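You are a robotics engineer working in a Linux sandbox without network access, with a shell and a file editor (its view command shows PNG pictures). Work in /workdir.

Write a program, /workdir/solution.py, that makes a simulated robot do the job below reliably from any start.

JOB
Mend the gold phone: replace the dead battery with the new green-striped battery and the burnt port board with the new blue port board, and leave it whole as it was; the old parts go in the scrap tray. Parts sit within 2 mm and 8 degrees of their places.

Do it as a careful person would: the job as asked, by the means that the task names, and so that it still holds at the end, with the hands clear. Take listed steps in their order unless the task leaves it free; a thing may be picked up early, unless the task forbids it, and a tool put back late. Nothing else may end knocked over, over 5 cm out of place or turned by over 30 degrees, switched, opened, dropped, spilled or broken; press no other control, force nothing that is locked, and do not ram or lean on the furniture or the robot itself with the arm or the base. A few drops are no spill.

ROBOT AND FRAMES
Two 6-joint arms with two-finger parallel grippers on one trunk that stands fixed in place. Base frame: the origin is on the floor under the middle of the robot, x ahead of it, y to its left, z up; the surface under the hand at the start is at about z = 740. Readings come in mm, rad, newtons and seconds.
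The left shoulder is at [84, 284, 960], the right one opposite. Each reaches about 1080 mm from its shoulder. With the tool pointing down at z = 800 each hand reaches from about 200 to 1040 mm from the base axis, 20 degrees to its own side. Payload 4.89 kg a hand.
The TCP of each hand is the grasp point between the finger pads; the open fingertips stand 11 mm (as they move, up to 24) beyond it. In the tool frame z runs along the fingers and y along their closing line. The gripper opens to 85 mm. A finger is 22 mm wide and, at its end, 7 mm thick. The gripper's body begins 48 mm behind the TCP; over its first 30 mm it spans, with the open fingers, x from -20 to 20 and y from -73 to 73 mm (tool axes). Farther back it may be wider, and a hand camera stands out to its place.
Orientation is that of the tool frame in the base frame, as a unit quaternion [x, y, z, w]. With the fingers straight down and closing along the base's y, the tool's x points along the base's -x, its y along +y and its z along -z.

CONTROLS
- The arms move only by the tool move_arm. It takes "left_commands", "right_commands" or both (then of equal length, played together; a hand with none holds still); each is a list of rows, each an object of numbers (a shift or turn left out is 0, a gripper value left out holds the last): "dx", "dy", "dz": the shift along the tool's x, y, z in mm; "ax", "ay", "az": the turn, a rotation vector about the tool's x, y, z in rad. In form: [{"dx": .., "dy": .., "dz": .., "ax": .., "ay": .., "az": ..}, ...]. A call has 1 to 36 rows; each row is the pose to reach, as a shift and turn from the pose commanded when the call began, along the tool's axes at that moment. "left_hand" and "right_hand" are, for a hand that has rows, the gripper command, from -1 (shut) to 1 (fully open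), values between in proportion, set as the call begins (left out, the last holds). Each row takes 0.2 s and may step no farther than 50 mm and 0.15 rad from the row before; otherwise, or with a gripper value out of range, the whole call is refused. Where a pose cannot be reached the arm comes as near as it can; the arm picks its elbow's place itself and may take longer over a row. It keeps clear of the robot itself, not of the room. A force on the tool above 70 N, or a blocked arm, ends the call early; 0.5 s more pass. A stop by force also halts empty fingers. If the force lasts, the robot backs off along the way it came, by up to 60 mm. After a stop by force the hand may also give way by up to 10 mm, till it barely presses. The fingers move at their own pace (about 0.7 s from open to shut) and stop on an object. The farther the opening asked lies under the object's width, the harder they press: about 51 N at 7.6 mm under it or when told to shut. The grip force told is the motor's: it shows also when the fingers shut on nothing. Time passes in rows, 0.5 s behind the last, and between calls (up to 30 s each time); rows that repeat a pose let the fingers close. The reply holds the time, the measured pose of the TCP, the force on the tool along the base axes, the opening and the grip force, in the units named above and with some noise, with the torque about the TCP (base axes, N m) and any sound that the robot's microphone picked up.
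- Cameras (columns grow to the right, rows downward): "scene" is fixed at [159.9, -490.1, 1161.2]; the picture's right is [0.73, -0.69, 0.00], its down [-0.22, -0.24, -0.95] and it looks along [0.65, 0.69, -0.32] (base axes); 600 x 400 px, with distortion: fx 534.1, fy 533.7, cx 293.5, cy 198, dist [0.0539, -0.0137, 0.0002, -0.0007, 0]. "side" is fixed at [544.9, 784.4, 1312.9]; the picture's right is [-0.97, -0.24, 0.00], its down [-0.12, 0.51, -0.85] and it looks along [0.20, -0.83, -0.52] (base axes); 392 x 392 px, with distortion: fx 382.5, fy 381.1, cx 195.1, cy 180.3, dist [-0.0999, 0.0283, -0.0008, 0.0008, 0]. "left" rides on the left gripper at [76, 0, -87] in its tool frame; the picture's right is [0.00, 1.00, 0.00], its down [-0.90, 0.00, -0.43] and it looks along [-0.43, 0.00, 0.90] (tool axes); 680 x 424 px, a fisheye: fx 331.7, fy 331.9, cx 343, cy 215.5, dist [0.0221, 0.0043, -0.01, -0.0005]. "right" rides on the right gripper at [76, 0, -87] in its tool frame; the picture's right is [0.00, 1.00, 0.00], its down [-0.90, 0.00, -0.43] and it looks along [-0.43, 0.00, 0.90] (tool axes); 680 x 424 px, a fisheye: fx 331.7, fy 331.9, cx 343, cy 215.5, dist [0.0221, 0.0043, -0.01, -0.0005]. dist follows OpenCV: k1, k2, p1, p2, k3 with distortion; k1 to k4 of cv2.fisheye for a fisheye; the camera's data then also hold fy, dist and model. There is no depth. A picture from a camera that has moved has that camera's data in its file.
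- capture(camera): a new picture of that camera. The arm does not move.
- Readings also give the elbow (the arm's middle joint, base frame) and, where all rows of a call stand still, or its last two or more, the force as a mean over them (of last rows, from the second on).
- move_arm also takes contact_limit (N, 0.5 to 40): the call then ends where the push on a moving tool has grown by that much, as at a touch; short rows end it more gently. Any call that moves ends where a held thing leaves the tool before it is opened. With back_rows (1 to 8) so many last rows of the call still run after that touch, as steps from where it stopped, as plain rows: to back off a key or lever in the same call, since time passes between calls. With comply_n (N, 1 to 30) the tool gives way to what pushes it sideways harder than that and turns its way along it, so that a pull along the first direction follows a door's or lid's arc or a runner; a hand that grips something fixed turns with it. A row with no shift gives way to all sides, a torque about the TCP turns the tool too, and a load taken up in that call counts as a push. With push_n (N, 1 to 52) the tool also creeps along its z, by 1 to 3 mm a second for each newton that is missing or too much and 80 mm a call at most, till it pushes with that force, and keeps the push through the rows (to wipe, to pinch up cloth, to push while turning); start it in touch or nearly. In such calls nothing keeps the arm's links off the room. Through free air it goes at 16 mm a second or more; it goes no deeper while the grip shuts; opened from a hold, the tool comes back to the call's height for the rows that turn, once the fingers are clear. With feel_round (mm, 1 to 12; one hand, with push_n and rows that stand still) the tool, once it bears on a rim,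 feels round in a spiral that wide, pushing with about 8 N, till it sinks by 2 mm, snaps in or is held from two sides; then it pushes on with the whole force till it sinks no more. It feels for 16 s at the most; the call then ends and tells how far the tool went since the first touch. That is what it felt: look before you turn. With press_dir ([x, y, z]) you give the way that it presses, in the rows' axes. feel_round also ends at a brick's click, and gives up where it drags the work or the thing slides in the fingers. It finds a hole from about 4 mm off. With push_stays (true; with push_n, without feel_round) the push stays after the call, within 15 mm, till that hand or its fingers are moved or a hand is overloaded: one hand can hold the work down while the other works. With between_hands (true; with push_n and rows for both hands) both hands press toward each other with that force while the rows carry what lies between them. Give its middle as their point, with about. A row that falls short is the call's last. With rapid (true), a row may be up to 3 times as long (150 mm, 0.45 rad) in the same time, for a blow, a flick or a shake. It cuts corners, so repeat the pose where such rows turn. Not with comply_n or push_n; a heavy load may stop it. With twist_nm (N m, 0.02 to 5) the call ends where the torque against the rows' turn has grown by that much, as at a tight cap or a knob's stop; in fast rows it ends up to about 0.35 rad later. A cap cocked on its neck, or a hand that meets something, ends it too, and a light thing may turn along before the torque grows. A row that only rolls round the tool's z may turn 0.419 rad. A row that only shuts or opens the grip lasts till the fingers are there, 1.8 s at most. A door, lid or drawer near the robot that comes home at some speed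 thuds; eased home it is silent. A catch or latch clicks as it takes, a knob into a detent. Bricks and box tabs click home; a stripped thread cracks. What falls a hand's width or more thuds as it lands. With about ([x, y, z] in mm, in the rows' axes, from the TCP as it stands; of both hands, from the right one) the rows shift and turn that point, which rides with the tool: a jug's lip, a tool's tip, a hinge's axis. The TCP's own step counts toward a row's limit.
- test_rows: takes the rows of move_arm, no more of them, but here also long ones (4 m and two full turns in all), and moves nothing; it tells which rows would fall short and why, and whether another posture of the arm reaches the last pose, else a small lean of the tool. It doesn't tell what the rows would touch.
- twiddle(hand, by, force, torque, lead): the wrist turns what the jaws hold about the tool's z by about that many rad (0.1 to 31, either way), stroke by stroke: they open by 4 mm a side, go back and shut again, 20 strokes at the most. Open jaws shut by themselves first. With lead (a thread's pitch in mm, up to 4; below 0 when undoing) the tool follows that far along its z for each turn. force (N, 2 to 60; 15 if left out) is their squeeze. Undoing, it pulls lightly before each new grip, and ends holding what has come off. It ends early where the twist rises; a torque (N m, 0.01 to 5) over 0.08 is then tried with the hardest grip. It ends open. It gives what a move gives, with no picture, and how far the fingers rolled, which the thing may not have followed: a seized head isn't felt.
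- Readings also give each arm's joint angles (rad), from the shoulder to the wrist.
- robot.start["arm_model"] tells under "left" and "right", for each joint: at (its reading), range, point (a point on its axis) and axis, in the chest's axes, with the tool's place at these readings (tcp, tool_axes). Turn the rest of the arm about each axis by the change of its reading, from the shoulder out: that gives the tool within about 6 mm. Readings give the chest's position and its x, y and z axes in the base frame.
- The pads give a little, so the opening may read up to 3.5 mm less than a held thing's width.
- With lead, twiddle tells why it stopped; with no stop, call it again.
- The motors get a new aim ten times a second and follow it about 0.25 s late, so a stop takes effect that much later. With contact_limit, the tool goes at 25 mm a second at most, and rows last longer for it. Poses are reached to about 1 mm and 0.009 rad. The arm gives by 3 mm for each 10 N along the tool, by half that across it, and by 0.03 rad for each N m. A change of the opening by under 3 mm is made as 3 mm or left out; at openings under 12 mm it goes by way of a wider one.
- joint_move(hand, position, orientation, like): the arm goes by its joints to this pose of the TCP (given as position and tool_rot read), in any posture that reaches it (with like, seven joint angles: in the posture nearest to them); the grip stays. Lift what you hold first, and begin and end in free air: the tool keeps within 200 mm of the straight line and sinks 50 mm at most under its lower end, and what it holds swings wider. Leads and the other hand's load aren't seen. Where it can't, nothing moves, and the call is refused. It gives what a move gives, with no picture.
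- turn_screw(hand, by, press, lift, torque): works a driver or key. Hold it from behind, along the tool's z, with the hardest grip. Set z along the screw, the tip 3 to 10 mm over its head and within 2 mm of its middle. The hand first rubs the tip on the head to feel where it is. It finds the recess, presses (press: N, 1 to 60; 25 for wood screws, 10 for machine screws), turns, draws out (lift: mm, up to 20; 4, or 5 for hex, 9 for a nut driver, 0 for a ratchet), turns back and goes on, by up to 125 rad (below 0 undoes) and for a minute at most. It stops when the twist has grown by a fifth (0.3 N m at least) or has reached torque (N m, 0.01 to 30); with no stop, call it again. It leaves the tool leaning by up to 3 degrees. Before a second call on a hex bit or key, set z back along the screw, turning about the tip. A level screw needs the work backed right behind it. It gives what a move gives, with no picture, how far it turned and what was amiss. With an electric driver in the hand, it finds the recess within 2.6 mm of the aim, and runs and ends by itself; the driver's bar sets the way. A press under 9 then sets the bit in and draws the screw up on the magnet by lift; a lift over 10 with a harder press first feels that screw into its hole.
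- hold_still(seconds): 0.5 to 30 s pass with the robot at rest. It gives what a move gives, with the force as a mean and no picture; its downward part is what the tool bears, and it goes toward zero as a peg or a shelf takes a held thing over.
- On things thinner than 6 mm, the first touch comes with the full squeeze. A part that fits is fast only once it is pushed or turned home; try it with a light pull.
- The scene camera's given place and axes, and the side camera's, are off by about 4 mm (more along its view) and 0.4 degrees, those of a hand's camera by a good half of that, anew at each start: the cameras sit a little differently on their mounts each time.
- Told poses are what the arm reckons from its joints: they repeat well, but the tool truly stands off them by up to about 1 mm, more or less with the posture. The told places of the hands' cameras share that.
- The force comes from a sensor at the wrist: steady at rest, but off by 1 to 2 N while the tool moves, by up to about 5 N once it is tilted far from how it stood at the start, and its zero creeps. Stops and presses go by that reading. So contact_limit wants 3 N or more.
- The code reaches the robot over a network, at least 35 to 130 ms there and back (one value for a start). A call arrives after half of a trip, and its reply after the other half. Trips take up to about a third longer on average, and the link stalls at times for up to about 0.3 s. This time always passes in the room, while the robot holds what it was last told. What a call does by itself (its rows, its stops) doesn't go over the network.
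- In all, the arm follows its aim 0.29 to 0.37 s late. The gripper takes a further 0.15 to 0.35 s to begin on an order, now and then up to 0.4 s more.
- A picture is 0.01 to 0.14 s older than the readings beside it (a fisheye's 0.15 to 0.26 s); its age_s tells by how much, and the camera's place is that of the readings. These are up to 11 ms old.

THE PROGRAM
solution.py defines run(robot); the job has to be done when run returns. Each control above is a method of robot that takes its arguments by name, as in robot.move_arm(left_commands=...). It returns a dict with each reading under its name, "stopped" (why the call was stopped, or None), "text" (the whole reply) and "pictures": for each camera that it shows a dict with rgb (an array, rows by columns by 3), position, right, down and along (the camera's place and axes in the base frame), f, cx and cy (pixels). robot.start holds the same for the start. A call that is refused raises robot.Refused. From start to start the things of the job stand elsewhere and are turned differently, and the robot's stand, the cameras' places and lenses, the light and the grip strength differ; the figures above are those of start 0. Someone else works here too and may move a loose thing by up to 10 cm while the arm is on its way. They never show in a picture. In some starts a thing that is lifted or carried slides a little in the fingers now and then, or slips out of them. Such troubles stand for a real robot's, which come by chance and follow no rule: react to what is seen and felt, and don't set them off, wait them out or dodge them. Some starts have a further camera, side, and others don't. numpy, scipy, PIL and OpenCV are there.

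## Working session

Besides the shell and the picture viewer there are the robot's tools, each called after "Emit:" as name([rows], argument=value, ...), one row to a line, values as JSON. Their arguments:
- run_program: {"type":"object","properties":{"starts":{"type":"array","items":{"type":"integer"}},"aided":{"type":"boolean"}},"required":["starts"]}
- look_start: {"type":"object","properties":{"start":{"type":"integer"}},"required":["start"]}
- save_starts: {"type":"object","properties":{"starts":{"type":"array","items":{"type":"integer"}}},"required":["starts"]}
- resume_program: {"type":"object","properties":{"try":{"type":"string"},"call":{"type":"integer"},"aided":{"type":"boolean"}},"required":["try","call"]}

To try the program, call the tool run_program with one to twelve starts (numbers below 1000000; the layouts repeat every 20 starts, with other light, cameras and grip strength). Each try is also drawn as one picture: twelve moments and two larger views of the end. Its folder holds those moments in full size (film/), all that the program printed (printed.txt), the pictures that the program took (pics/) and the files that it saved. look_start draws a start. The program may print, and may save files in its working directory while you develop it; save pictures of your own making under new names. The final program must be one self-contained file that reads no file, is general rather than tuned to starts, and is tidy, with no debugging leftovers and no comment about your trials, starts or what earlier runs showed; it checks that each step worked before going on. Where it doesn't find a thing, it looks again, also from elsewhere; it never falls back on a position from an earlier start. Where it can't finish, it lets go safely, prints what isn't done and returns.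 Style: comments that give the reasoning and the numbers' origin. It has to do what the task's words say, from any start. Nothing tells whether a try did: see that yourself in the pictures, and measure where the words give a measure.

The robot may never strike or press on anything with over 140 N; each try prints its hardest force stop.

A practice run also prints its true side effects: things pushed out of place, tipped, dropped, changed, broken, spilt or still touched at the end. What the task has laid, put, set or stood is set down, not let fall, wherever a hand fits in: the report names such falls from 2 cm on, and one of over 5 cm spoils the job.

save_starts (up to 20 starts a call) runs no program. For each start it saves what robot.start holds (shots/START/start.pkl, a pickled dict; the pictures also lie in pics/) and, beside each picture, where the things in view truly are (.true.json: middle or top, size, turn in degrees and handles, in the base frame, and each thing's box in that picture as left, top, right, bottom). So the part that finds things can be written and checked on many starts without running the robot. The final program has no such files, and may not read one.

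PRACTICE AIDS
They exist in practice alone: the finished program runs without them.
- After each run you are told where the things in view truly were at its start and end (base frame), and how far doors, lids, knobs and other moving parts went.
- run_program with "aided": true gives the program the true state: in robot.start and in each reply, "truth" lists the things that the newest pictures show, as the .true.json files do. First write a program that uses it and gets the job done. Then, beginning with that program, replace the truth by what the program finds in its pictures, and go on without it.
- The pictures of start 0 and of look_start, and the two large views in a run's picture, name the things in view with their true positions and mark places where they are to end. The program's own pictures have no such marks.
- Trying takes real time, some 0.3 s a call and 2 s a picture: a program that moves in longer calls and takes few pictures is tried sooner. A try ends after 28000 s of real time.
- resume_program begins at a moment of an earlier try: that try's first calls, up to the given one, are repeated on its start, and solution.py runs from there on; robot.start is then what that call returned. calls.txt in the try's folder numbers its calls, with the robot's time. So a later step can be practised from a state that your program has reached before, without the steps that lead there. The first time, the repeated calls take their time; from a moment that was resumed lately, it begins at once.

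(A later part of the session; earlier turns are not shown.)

Emit:
resume_program(try="012_start0", call=304)

```text
start 0: the program ran to its end; ended at 650 s after 127 calls; force stops 0; side effects: none; picture: runs/015_start0/film.png
truly, at the start (base frame, mm): green-striped battery middle [670.0, 27.0, 755.0], turned -100.0 degrees; blue port board middle [650.0, -64.0, 755.0], turned -100.0 degrees; phone mid frame middle [739.0, 147.0, 765.0], turned -90.0 degrees; gold back shell middle [739.0, 147.0, 767.0], turned -90.0 degrees; scrap top [825.0, -62.0, 744.0], turned -112.0 degrees; rubber press pad middle [677.0, -382.0, 757.0], turned -90.0 degrees; ribbed rest middle [759.0, 347.0, 745.0], turned -90.0 degrees; new display middle [572.0, -382.0, 753.0], turned 180.0 degrees; display rest middle [622.0, -382.0, 746.0], turned -90.0 degrees; spares rest middle [658.0, -19.0, 746.0], turned -100.0 degrees; yellow sim card middle [681.0, 575.0, 753.0], turned -90.0 degrees; coin motor middle [754.0, 567.0, 755.0], turned -90.0 degrees; scrap tray middle [825.0, -62.0, 752.0], turned -112.0 degrees; white torch module middle [754.0, 619.0, 755.0], turned -90.0 degrees; steel board shield middle [831.0, 575.0, 755.0], turned -90.0 degrees; ringer speaker middle [681.0, 647.0, 755.0], turned -90.0 degrees
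truly, at the end (base frame, mm): green-striped battery middle [670.0, 27.0, 755.0], turned -100.0 degrees; blue port board middle [650.0, -64.0, 755.0], turned -100.0 degrees; steel buzzer motor middle [560.0, 232.0, 742.0], turned -90.0 degrees; phone mid frame middle [739.0, 147.0, 765.0], turned -90.0 degrees; orange ribbon bridge middle [560.0, 296.0, 744.0], turned -90.0 degrees; steel retainer middle [593.0, 300.0, 742.0], turned -91.0 degrees; black board guard middle [819.0, 330.0, 753.0], turned -90.0 degrees; loudspeaker unit middle [680.0, 330.0, 753.0], turned -90.0 degrees; gold back shell middle [759.0, 420.0, 754.0], turned -90.0 degrees; dead battery middle [827.0, -62.0, 746.0], turned -112.0 degrees; burnt port board middle [690.0, 146.0, 766.0], turned -90.0 degrees; scrap top [825.0, -62.0, 744.0], turned -112.0 degrees; spares rest middle [658.0, -19.0, 746.0], turned -100.0 degrees; ribbed rest middle [759.0, 347.0, 745.0], turned -90.0 degrees; scrap tray middle [825.0, -62.0, 752.0], turned -112.0 degrees; new display middle [572.0, -382.0, 753.0], turned 180.0 degrees
probe frame [734.9 146.7] tip z 763.1 w 10.3 [-0.4  0.2  1. ]
probe port top [679.9 146.9] tip z 767.98 w 2.9 [-0.8  0.   0.9]
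probe astride y [686.  147.6] tip z 765.53 w 12.8 [-0.3  0.3  1.4]
probe astride y x680 [679.7 147.1] tip z 765.63 w 12.8 [-0.1  0.1  1.3]
probe astride x [684.9 147.1] tip z 765.43 w 12.8 [-0.7 -0.2  2.1]
probe astride x 2 [684.7 147.6] tip z 765.6 w 19.9 [-0.7 -0.1  1.3]
probe clips [668.1 147. ] tip z 765.46 w 16.1 [-0.6  0.6  1.5]
probe motor walls [690.1 127.8] tip z 765.62 w 1.9 [-0.3  0.2  1.2]
probe ribbon walls [690.4 163.7] tip z 765.12 w 1.9 [-0.7 -0.1  1.6]
probe shield [785.  142.1] tip z 764.62 w 1.9 [-0.3  0.   1. ]
probe main walls [770.9 162.8] tip z 765.42 w 1.9 [-0.5  0.4  1.7]
probe battery walls [734.8 146.3] tip z 762.96 w 43.9 [-0.5  0.5  0.9]
probe battery walls 2 [752.3 146.7] tip z 765.26 w 43.9 [0.  0.5 1.6]
probe ribbon grip [732.3 164.2] tip z 764.3 w 85.2 [-0.5  0.5  1.5]
probe ribbon grip 2 [733.  167.1] tip z 764.2 w 85.2 [-0.1  0.   1.1]
probe astride [683.7 146.7] tip z 765.54 w 13.9 [0.  0.7 1.3]
  sq 8 0 dz 1.9 0.0 [-0.3  0.3  1.3] 41.1
   lifted w 0.0 back dz 2.1
probe astride [684.9 147. ] tip z 765.55 w 14.8 [0.  0.3 1.2]
  sq 8 0 dz 0.1 8.8 [-0.4  0.1  0.2] 51.7
   lifted w 8.8 back dz 0.1
probe astride [683.3 147. ] tip z 765.81 w 11.2 [-0.4  0.3  1. ]
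  sq 8 0.5 dz 0.7 0.0 [-1.8  0.5  2.8] 41.1
   lifted w 0.0 back dz 0.8
probe astride [683.5 146.4] tip z 765.65 w 14.8 [-0.3  0.2  1.1]
  sq 2 0 dz 2.4 7.9 [-0.2  0.2  0.2] 1.0
   lifted w 7.6 back dz 2.1
probe astride [683.6 147.4] tip z 765.74 w 14.4 [-0.2  0.2  0.6]
  sq 2 0 dz 0.1 8.8 [-0.3  0.1  0.5] 31.3
   lifted w 8.8 back dz -0.3
probe astride [683.8 146.9] tip z 765.44 w 14.4 [-0.6  0.3  0.9]
  sq 2 0.5 dz 1.1 7.2 [-0.9  0.1  2.1] 0.1
   lifted w 7.2 back dz 1.1
probe astride [684.2 147.5] tip z 765.74 w 14.4 [-0.5  0.2  0.5]
  sq 4 0 dz 1.5 10.8 [-0.5  0.7  0.4] 0.0
   lifted w 5.2 back dz 2.2
probe astride [684.4 147.2] tip z 765.51 w 11.2 [-0.4  0.5  1.3]
  sq 4 0.5 dz 1.6 4.3 [-0.4  0.3  4.3] 0.0
   lifted w 4.3 back dz 1.9
```

```bash
cd /workdir && ls && ls runs && cat base.py && cat main.py && cat geo.py
```

```text
base.py
crop.py
geo.py
main.py
mont.py
ortho.py
pics
runs
shots
solution.py
start0
summ.py
t.py
tmp
002_start0
003_start0
004_start2
005_start0
006_start0
007_start0
008_start0
009_start0
010_start0
011_start0
012_start0
013_start0
014_start0
015_start0
import numpy as np, cv2, json, pickle
from scipy.spatial.transform import Rotation as Rot
def down(yaw=0.0,pitch=0.0):
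    """tool rot: fingers down, closing along base y at yaw 0; pitch leans fingers toward +x"""
    return Rot.from_euler('z',yaw,degrees=True)*Rot.from_euler('y',-pitch,degrees=True)*Rot.from_quat([0,1,0,0])
SEEN=set()
def extra(r):
    for l in r['text'].split('\n'):
        k=l.split(':')[0]
        if k.startswith(('left_','right_','chest','time','left joints','right joints')): continue
        print('   >>',l[:110])
class Arm:
    def __init__(s,robot,hand):
        s.r=robot;s.h=hand
        if hand+'_position' in robot.start: s.read(robot.start)
        else: s.read(robot.hold_still(seconds=0.5))
    def read(s,r):
        s.last=r
        s.p=np.array(r[s.h+'_position'],float);s.R=Rot.from_quat(r[s.h+'_tool_rot'])
        s.F=np.array(r[s.h+'_wrist_force']);s.w=r[s.h+'_gripper_width']
    def rows(s,d,rv=(0,0,0),grip=None,step=40,rstep=0.13,hold=0,tag='',**kw):
        d=np.array(d,float);rv=np.array(rv,float)
        n=int(max(1,np.ceil(np.linalg.norm(d)/step),np.ceil(np.linalg.norm(rv)/rstep)))
        rows=[dict(zip(('dx','dy','dz','ax','ay','az'),map(float,np.r_[d,rv]*(i+1)/n))) for i in range(n)]
        rows+= [rows[-1]]*hold
        a={s.h+'_commands':rows}
        if grip is not None:a[s.h+'_hand']=float(grip/42.5-1)
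        r=s.r.move_arm(**a,**kw);s.read(r)
        print(s.h[0],tag,'->',r[s.h+'_position'],'F',r[s.h+'_wrist_force'],'T',r[s.h+'_torque'],'w',r[s.h+'_gripper_width'],r[s.h+'_gripper_force'],'stop',bool(r['stopped']),'t',r['time'])
        extra(r)
        return r
    def go(s,p,R=None,**kw):
        p=np.array(p,float);R=s.R if R is None else R
        return s.rows(s.R.inv().apply(p-s.p),(s.R.inv()*R).as_rotvec(),tag='go %s'%np.round(p,1),**kw)
    def by(s,d,**kw):
        return s.rows(s.R.inv().apply(np.array(d,float)),tag='by %s'%(d,),**kw)
    def grip(s,w,hold=2):
        return s.rows((0,0,0),grip=w,hold=hold,tag='grip %s'%w)
    def cam(s,c,R):
        return s.go(np.array(c)-R.apply([76,0,-87]),R,hold=1)
    def snap(s,cam=None):
        r=s.r.capture(camera=cam or s.h)
        if 'truth' in r:
            t=r['truth']; t=t['things'] if isinstance(t,dict) else t
            for x in t:
                pass
                SEEN.add(x['name'])
        return r
def tip(w): return float(np.interp(w,[0,10,20,35,48,58,70,85],[23.4,23.8,23.7,22.7,21.0,18.8,15.9,10.5]))
def survey(L,x=739,y=147,z=800):
    L.go([x,y,z+20],down(0,0),grip=85)
    for dx in (-10,35,80):
        L.go([x+dx,y,z-10],down(0,0),hold=1);L.snap()
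    for dx in (-45,40):
        L.go([x+dx,y+20,z-10],down(90,0),hold=1);L.snap()
    L.go([x,y,z+20],down(0,0))
    for dx in (-45,40):
        L.go([x+dx,y-20,z-10],down(-90,0),hold=1);L.snap()
    L.go([x,y,z+20],down(0,0))
def low(L,x=739,y=147):
    L.go([x,y,830],down(0,0),grip=85)
    L.go([x,y,830],down(-90,30))
    for dx in (-40,40):
        L.go([x+dx,y+15,792],down(-90,55),hold=1);L.snap()
    L.go([x,y,830],down(-90,30))
    L.go([x,y,830],down(0,0))
def pull(L,x,y,tipz,w,yaw=0,op=8,sq=8,n=14):
    L.go([x,y,810],down(yaw,0),grip=w+op,hold=2)
    L.go([x,y,tipz+tip(w)+4],down(yaw,0),hold=1)
    L.go([x,y,tipz+tip(w)],down(yaw,0),hold=1)
    L.go([x,y,tipz+tip(w)],down(yaw,0),hold=1);L.snap()
    L.grip(max(0,w-sq),hold=4);L.snap()
    z0=L.p[2]
    for i in range(n):
        r=L.by([0,0,1.5])
        if L.p[2]>z0+3: break
    L.by([0,0,30]);L.snap()
def park(L,x,y,zexp,w,yaw=0,op=8):
    L.go([x,y,820],down(yaw,0))
    L.go([x,y,zexp+5],down(yaw,0))
    L.by([0,0,-10],step=1,contact_limit=3)
    L.grip(w+op,hold=3)
    L.by([0,0,15]);L.by([20,0,0],grip=85,hold=3);L.snap()
def lift(L,n=14):
    z0=L.p[2]
    for i in range(n):
        r=L.by([0,0,1.5])
        if L.p[2]>z0+3: break
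    L.by([0,0,30]);L.snap()
import io, contextlib
def quiet(f,*a,**k):
    with contextlib.redirect_stdout(io.StringIO()): return f(*a,**k)
def heard(r): return [l[7:] for l in r['text'].split('\n') if l.startswith('heard')]
def tol(L,name,x,y,tipz,w,yaw=0,op=8,sq=8,clip=True,offs=None):
    quiet(L.go,[L.p[0],L.p[1],815]);quiet(L.go,[x,y,815],down(yaw,0),grip=w+op,hold=2)
    quiet(L.go,[x,y,tipz+tip(w)+4],down(yaw,0),hold=1)
    quiet(L.go,[x,y,tipz+tip(w)],down(yaw,0),hold=1)
    r=quiet(L.grip,max(0,w-sq),hold=4)
    p0=L.p.copy();R0=L.R;print(name,'gripped',p0,L.w,heard(r),L.F)
    def up():
        fm=0
        for i in range(16):
            r=quiet(L.by,[0,0,1.5]);fm=min(fm,L.F[2])
            if L.p[2]>p0[2]+3: break
        return fm
    print(' pull',up())
    for o in offs or [(0,0),(.6,0),(1.2,0),(1.8,0),(-.6,0),(-1.2,0),(-1.8,0),(0,.6),(0,1.2),(0,-.6),(0,-1.2),(0,0)]:
        quiet(L.go,p0+[o[0],o[1],6],R0);quiet(L.go,p0+[o[0],o[1],3],R0,step=1);pa=L.p-p0
        r=quiet(L.by,[0,0,-5],step=.5,contact_limit=3)
        print('  ',o,'above',np.round(pa,1),'at',np.round(L.p-p0,1),'F',L.F,L.w,heard(r))
        last=o
        if o is not None and 'snap' in heard(r): print('   pull',up())
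    if clip:
        for i in range(12):
            r=quiet(L.by,[0,0,-1]);print('   press',np.round(L.p-p0,1),L.F,heard(r))
            if heard(r) or L.F[2]>35: break
        print(' pull',up())
    quiet(L.go,[x,y,815])
def probe(L,name,x,y,w,yaw=0,z0=771):
    quiet(L.go,[L.p[0],L.p[1],803]);quiet(L.go,[x,y,803],down(yaw,0),grip=w,hold=3)
    quiet(L.go,[x,y,z0+tip(w)],down(yaw,0),hold=1)
    quiet(L.by,[0,0,-10],step=.5,contact_limit=3)
    print('probe',name,np.round(L.p[:2],1),'tip z',round(L.p[2]-tip(L.w),2),'w',L.w,L.F)
def run(robot):
    L=Arm(robot,'left')
    probe(L,'frame',735,147,10)
    probe(L,'port top',680,147,3)
    probe(L,'astride y',686,147,13)
    probe(L,'astride y x680',680,147,13)
    probe(L,'astride x',684.5,147,13,-90)
    probe(L,'astride x 2',684.5,147,20,-90)
    probe(L,'clips',668,147,16)
    probe(L,'motor walls',690,128,3)
    probe(L,'ribbon walls',690,164,3)
    probe(L,'shield',785,142,3)
    probe(L,'main walls',770,163,3)
    probe(L,'battery walls',735,147,44)
    probe(L,'battery walls 2',752,147,44)
    probe(L,'ribbon grip',733,164,85,-90,772)
    probe(L,'ribbon grip 2',733,167,85,-90,772)
    for sq,up in ((8,0),(8,0),(8,0.5),(2,0),(2,0),(2,.5),(4,0),(4,.5)):
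        probe(L,'astride',684,147,14,0,768)
        if up: quiet(L.by,[0,0,up+.3])
        z=L.p[2];quiet(L.grip,9-sq,hold=4);print('  sq',sq,up,'dz',round(L.p[2]-z,1),L.w,L.F,L.last['left_gripper_force'])
        quiet(L.by,[0,0,6]);w=L.w;quiet(L.by,[0,0,-7],step=.5,contact_limit=3);print('   lifted w',w,'back dz',round(L.p[2]-z,1))
        quiet(L.grip,15)
import numpy as np, cv2, json, pickle
from scipy.spatial.transform import Rotation as Rot
def load(png):
    d=json.load(open(png[:-4]+'.json')); d={k:(np.array(v) if isinstance(v,list) else v) for k,v in d.items()}
    d['rgb']=cv2.imread(png)[:,:,::-1].copy(); return d
def camR(p): 
    M=np.array([p['right'],p['down'],p['along']],float); u,s,vt=np.linalg.svd(M); return u@vt
def project(p,X):
    X=np.asarray(X,float); c=(X-p['position'])@camR(p).T
    x,y,z=c[...,0],c[...,1],c[...,2]; k=p['dist']
    if p['model']=='fisheye':
        r=np.hypot(x,y)+1e-12; t=np.arctan2(r,z); t2=t*t
        s=t*(1+t2*(k[0]+t2*(k[1]+t2*(k[2]+t2*k[3]))))/r
        a,b=x*s,y*s
    else:
        x=x/z;y=y/z;r2=x*x+y*y;s=1+r2*(k[0]+r2*(k[1]+r2*k[4]))
        a=x*s+2*k[2]*x*y+k[3]*(r2+2*x*x); b=y*s+k[2]*(r2+2*y*y)+2*k[3]*x*y
    return np.stack([a*p['f']+p['cx'],b*p['fy']+p['cy']],-1)
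def ray(p,uv):
    uv=np.asarray(uv,float).reshape(-1,1,2); K=np.array([[p['f'],0,p['cx']],[0,p['fy'],p['cy']],[0,0,1]])
    n=(cv2.fisheye.undistortPoints(uv,K,np.array(p['dist'],float)) if p['model']=='fisheye' else cv2.undistortPoints(uv,K,np.array(p['dist'],float))).reshape(-1,2)
    d=np.c_[n,np.ones(len(n))]@camR(p); return d/np.linalg.norm(d,axis=1,keepdims=True)
def onz(p,uv,z):
    d=ray(p,uv); return p['position']+d*((z-p['position'][2])/d[:,2])[:,None]
def tri(obs):
    A=np.zeros((3,3));b=np.zeros(3)
    for p,uv in obs:
        d=ray(p,uv)[0];M=np.eye(3)-np.outer(d,d);A+=M;b+=M@p['position']
    return np.linalg.solve(A,b)
def plane(p,o,ex,ey,w,h,res,interp=cv2.INTER_CUBIC):
    u=(np.arange(int(w*res))+.5)/res-w/2; v=(np.arange(int(h*res))+.5)/res-h/2
    X=np.array(o,float)+u[None,:,None]*np.array(ex,float)+v[:,None,None]*np.array(ey,float)
    m=project(p,X).astype(np.float32); return cv2.remap(p['rgb'],m[...,0],m[...,1],interp)
def save(n,im): cv2.imwrite(n,im[:,:,::-1] if im.ndim==3 else im)
```

```bash
cd /workdir && cat ortho.py crop.py mont.py summ.py; cat shots/0/pics/*left*.true.json | head -c 3000; nproc; free -g
```

```text
# usage: ortho.py out cols x y z w h res files...   (picture: up=+x, left=+y)
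import sys
from geo import *
out=sys.argv[1];cols=int(sys.argv[2]);x,y,z,w,h,res=map(float,sys.argv[3:9])
ims=[]
for f in sys.argv[9:]:
    p=load(f);im=plane(p,[x,y,z],[0,-1,0],[-1,0,0],w,h,res).copy()
    for gx in range(int(np.ceil((x-h/2)/10))*10,int(x+h/2),10):
        v=int((x+h/2-gx)*res);cv2.line(im,(0,v),(8,v),(255,255,0),1);cv2.putText(im,str(gx),(10,v+4),0,.35,(255,255,0),1)
    for gy in range(int(np.ceil((y-w/2)/10))*10,int(y+w/2),10):
        u=int((y+w/2-gy)*res);cv2.line(im,(u,0),(u,8),(255,255,0),1);cv2.putText(im,str(gy),(u-10,20),0,.35,(255,255,0),1)
    cv2.putText(im,f.split('/')[-1][:3],(40,im.shape[0]-5),0,.5,(0,255,255),1)
    ims.append(im)
while len(ims)%cols: ims.append(np.zeros_like(ims[0]))
save(out,np.vstack([np.hstack(ims[i:i+cols]) for i in range(0,len(ims),cols)]))
# usage: crop.py out cols x0 y0 x1 y1 scale files...  (coordinates in the picture turned upright)
import sys, cv2, numpy as np
out=sys.argv[1];cols=int(sys.argv[2]);x0,y0,x1,y1=map(int,sys.argv[3:7]);s=float(sys.argv[7])
ims=[]
for f in sys.argv[8:]:
    i=cv2.imread(f)
    if 'left' in f.split('/')[-1] or 'right' in f.split('/')[-1]: i=i[::-1,::-1]
    i=cv2.resize(i[y0:y1,x0:x1],None,fx=s,fy=s,interpolation=cv2.INTER_CUBIC)
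    i=(255*(i/255.)**.75).astype(np.uint8)
    cv2.putText(i,'/'.join(f.split('/')[-3::2])[:-4],(5,15),0,.45,(0,255,255),1);ims.append(i)
while len(ims)%cols: ims.append(np.zeros_like(ims[0]))
cv2.imwrite(out,np.vstack([np.hstack(ims[i:i+cols]) for i in range(0,len(ims),cols)]))
import sys, cv2, numpy as np
out=sys.argv[1]; cols=int(sys.argv[2]); fs=sys.argv[3:]
ims=[]
for f in fs:
    i=cv2.imread(f)
    if 'left' in f.split('/')[-1] or 'right' in f.split('/')[-1]: i=i[::-1,::-1].copy()
    cv2.putText(i,f.split('/')[-1],(5,15),0,.5,(0,255,255),1); ims.append(i)
h=max(i.shape[0] for i in ims);w=max(i.shape[1] for i in ims)
ims=[cv2.copyMakeBorder(i,0,h-i.shape[0],0,w-i.shape[1],0) for i in ims]
while len(ims)%cols: ims.append(np.zeros_like(ims[0]))
cv2.imwrite(out,np.vstack([np.hstack(ims[i:i+cols]) for i in range(0,len(ims),cols)]))
import pickle, json, glob, numpy as np, cv2
for s in range(20):
    d=pickle.load(open(f'shots/{s}/start.pkl','rb'))
    T={}
    for f in glob.glob(f'shots/{s}/pics/*.true.json'):
        for t in json.load(open(f))['things']: T[t['name']]=t
    print(s, 'L',d['left_position'],'R',d['right_position'], list(d['pictures']))
    for n in ['gold back shell','green-striped battery','blue port board','spares rest','ribbed rest','scrap tray']:
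        t=T.get(n)
        print('    ',n, t and (t['centre'],t['yaw'],t['size'],t['foot_top_z']))
    print('    others',[n for n in T if n not in ['gold back shell','green-striped battery','blue port board','spares rest','ribbed rest','scrap tray']])
ims=[cv2.imread(f'shots/{s}/pics/000_scene.png') for s in range(20)]
print([i.shape for i in ims])
for k in range(0,20,9):
    sub=[cv2.resize(i,(600,400)) for i in ims[k:k+9]]
    while len(sub)<9: sub.append(np.zeros((400,600,3),np.uint8))
    cv2.imwrite(f'tmp/scenes{k}.png',np.vstack([np.hstack(sub[i:i+3]) for i in (0,3,6)]))
{"time_s": 0.0, "things": [{"name": "green-striped battery", "centre": [670.0, 27.0, 755.0], "size": [48.0, 68.0, 5.0], "yaw": -100.0, "tilt": 0, "foot_top_z": [753.0, 758.0], "box": [79, 111, 115, 163]}, {"name": "blue port board", "centre": [650.0, -64.0, 755.0], "size": [46.0, 19.0, 5.0], "yaw": -100.0, "tilt": 0, "foot_top_z": [753.0, 758.0], "box": [46, 123, 69, 144]}, {"name": "phone mid frame", "centre": [739.0, 147.0, 765.0], "size": [58.0, 126.0, 10.0], "yaw": -90.0, "tilt": 0, "foot_top_z": [760.0, 770.0], "box": [173, 136, 196, 222]}, {"name": "gold back shell", "centre": [739.0, 147.0, 767.0], "size": [58.0, 126.0, 8.0], "yaw": -90.0, "tilt": 0, "foot_top_z": [763.0, 772.0], "box": [138, 136, 196, 227]}, {"name": "scrap", "top": [825.0, -62.0, 744.0], "size": [144.0, 104.0], "yaw": -112.0}, {"name": "rubber press pad", "centre": [677.0, -382.0, 757.0], "size": [144.0, 56.0, 8.0], "yaw": -90.0, "tilt": 0, "foot_top_z": [753.0, 761.0], "box": [-37, 146, -3, 181]}, {"name": "ribbed rest", "centre": [759.0, 347.0, 745.0], "size": [230.0, 220.0, 10.0], "yaw": -90.0, "tilt": 0, "foot_top_z": [740.0, 750.0], "box": [218, 108, 403, 259]}, {"name": "new display", "centre": [572.0, -382.0, 753.0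], "size": [68.0, 153.0, 3.0], "yaw": 180.0, "tilt": 180, "foot_top_z": [752.0, 755.0], "box": [-32, 89, -8, 134]}, {"name": "display rest", "centre": [622.0, -382.0, 746.0], "size": [180.0, 210.0, 13.0], "yaw": -90.0, "tilt": 0, "foot_top_z": [740.0, 753.0], "box": [-38, 63, 23, 189]}, {"name": "spares rest", "centre": [658.0, -19.0, 746.0], "size": [190.0, 100.0, 13.0], "yaw": -100.0, "tilt": 0, "foot_top_z": [740.0, 753.0], "box": [32, 79, 138, 179]}, {"name": "yellow sim card", "centre": [681.0, 575.0, 753.0], "size": [25.0, 15.0, 1.0], "yaw": -90.0, "tilt": 0, "foot_top_z": [753.0, 754.0], "box": [475, 133, 496, 146]}, {"name": "coin motor", "centre": [754.0, 567.0, 755.0], "size": [10.0, 10.0, 4.0], "yaw": -90.0, "tilt": 0, "foot_top_z": [753.0, 757.0]}, {"name": "scrap tray", "centre": [825.0, -62.0, 752.0], "size": [150.0, 110.0, 25.0], "yaw": -112.0, "tilt": 0, "foot_top_z": [740.0, 765.0], "box": [50, 188, 122, 275]}, {"name": "white torch module", "centre": [754.0, 619.0, 755.0], "size": [10.0, 8.0, 5.0], "yaw": -90.0, "tilt": 0, "foot_top_z": [753.0, 758.0], "box": [502, 189, 510, 196]}, {"name": "steel board shield", "centre": [831.0, 575.0, 755.0], "size": [30.0, 16.0, 3.0], "yaw": -90.0, "tilt": 0, "foot_top_z": [753.0, 756.0], "box": [458, 235, 479, 245]}, {"name": "ringer speaker", "centre": [681.0, 647.0, 755.0], "size": [22.0, 15.0, 4.0], "yaw": -90.0, "tilt": 0, "foot_top_z": [753.0, 757.0], "box": [523, 136, 541, 151]}]}2
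               total        used        free      shared  buff/cache   available
Mem:               3           0           3           0           0           3
Swap:              0           0           0
```

View /workdir/start0/pics/000_left.png

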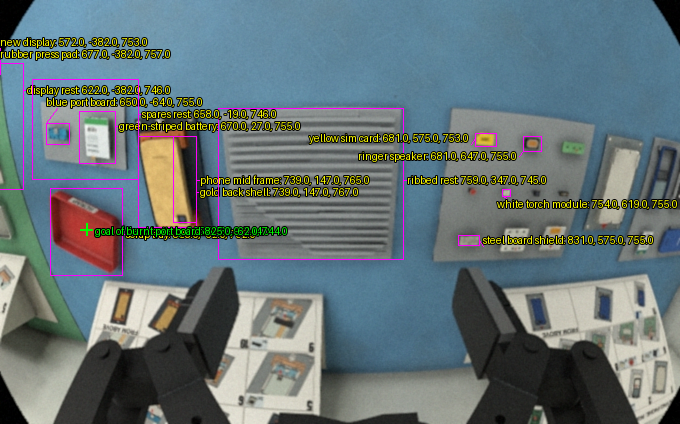

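```bash
cd /workdir && for r in 004_start2 006_start0 007_start0 009_start0 012_start0 013_start0 014_start0 015_start0; do echo $r; ls runs/$r/pics | grep png | tr '\n' ' '; echo; done; ls tmp; cat runs/015_start0/printed.txt | head -70
```

```text
004_start2
000_left.png 000_right.png 000_scene.png 000_side.png 005_left.png 007_left.png 009_left.png 011_left.png 014_left.png 016_left.png 018_left.png 021_left.png 023_left.png 025_left.png 028_left.png 030_left.png 032_left.png 035_left.png 037_left.png 039_left.png 044_left.png 
006_start0
075_left.png 079_left.png 081_left.png 083_left.png 086_left.png 089_left.png 093_left.png 095_left.png 099_left.png 101_left.png 104_left.png 107_left.png 109_left.png 111_left.png 
007_start0
119_left.png 122_left.png 130_left.png 132_left.png 139_left.png 147_left.png 153_left.png 155_left.png 160_left.png 168_left.png 172_left.png 174_left.png 176_left.png 178_left.png 181_left.png 184_left.png 186_left.png 192_left.png 194_left.png 
009_start0
203_left.png 205_left.png 212_left.png 220_left.png 222_left.png 226_left.png 228_left.png 230_left.png 233_left.png 235_left.png 238_left.png 240_left.png 246_left.png 248_left.png 
012_start0
286_left.png 288_left.png 293_left.png 300_left.png 303_left.png 305_left.png 310_left.png 312_left.png 317_left.png 324_left.png 327_left.png 329_left.png 332_left.png 334_left.png 336_left.png 339_left.png 341_left.png 347_left.png 349_left.png 
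013_start0
359_left.png 362_left.png 367_left.png 373_left.png 376_left.png 378_left.png 380_left.png 382_left.png 385_left.png 388_left.png 390_left.png 
014_start0
188_left.png 271_left.png 336_left.png 406_left.png 460_left.png 515_left.png 
015_start0

m.png
m2.png
scenes0.png
scenes18.png
scenes9.png
probe frame [734.9 146.7] tip z 763.1 w 10.3 [-0.4  0.2  1. ]
probe port top [679.9 146.9] tip z 767.98 w 2.9 [-0.8  0.   0.9]
probe astride y [686.  147.6] tip z 765.53 w 12.8 [-0.3  0.3  1.4]
probe astride y x680 [679.7 147.1] tip z 765.63 w 12.8 [-0.1  0.1  1.3]
probe astride x [684.9 147.1] tip z 765.43 w 12.8 [-0.7 -0.2  2.1]
probe astride x 2 [684.7 147.6] tip z 765.6 w 19.9 [-0.7 -0.1  1.3]
probe clips [668.1 147. ] tip z 765.46 w 16.1 [-0.6  0.6  1.5]
probe motor walls [690.1 127.8] tip z 765.62 w 1.9 [-0.3  0.2  1.2]
probe ribbon walls [690.4 163.7] tip z 765.12 w 1.9 [-0.7 -0.1  1.6]
probe shield [785.  142.1] tip z 764.62 w 1.9 [-0.3  0.   1. ]
probe main walls [770.9 162.8] tip z 765.42 w 1.9 [-0.5  0.4  1.7]
probe battery walls [734.8 146.3] tip z 762.96 w 43.9 [-0.5  0.5  0.9]
probe battery walls 2 [752.3 146.7] tip z 765.26 w 43.9 [0.  0.5 1.6]
probe ribbon grip [732.3 164.2] tip z 764.3 w 85.2 [-0.5  0.5  1.5]
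probe ribbon grip 2 [733.  167.1] tip z 764.2 w 85.2 [-0.1  0.   1.1]
probe astride [683.7 146.7] tip z 765.54 w 13.9 [0.  0.7 1.3]
  sq 8 0 dz 1.9 0.0 [-0.3  0.3  1.3] 41.1
   lifted w 0.0 back dz 2.1
probe astride [684.9 147. ] tip z 765.55 w 14.8 [0.  0.3 1.2]
  sq 8 0 dz 0.1 8.8 [-0.4  0.1  0.2] 51.7
   lifted w 8.8 back dz 0.1
probe astride [683.3 147. ] tip z 765.81 w 11.2 [-0.4  0.3  1. ]
  sq 8 0.5 dz 0.7 0.0 [-1.8  0.5  2.8] 41.1
   lifted w 0.0 back dz 0.8
probe astride [683.5 146.4] tip z 765.65 w 14.8 [-0.3  0.2  1.1]
  sq 2 0 dz 2.4 7.9 [-0.2  0.2  0.2] 1.0
   lifted w 7.6 back dz 2.1
probe astride [683.6 147.4] tip z 765.74 w 14.4 [-0.2  0.2  0.6]
  sq 2 0 dz 0.1 8.8 [-0.3  0.1  0.5] 31.3
   lifted w 8.8 back dz -0.3
probe astride [683.8 146.9] tip z 765.44 w 14.4 [-0.6  0.3  0.9]
  sq 2 0.5 dz 1.1 7.2 [-0.9  0.1  2.1] 0.1
   lifted w 7.2 back dz 1.1
probe astride [684.2 147.5] tip z 765.74 w 14.4 [-0.5  0.2  0.5]
  sq 4 0 dz 1.5 10.8 [-0.5  0.7  0.4] 0.0
   lifted w 5.2 back dz 2.2
probe astride [684.4 147.2] tip z 765.51 w 11.2 [-0.4  0.5  1.3]
  sq 4 0.5 dz 1.6 4.3 [-0.4  0.3  4.3] 0.0
   lifted w 4.3 back dz 1.9ls: cannot access 'runs/015_start0/pics': No such file or directory
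```

```bash
cd /workdir && python ortho.py tmp/m.png 4 739 147 766 80 150 5 runs/006_start0/pics/083_left.png runs/007_start0/pics/174_left.png runs/012_start0/pics/329_left.png runs/013_start0/pics/380_left.png; python crop.py tmp/m2.png 2 140 0 540 300 2 runs/012_start0/pics/{327,334,339,347}_left.png
```

```text
(no output)
```

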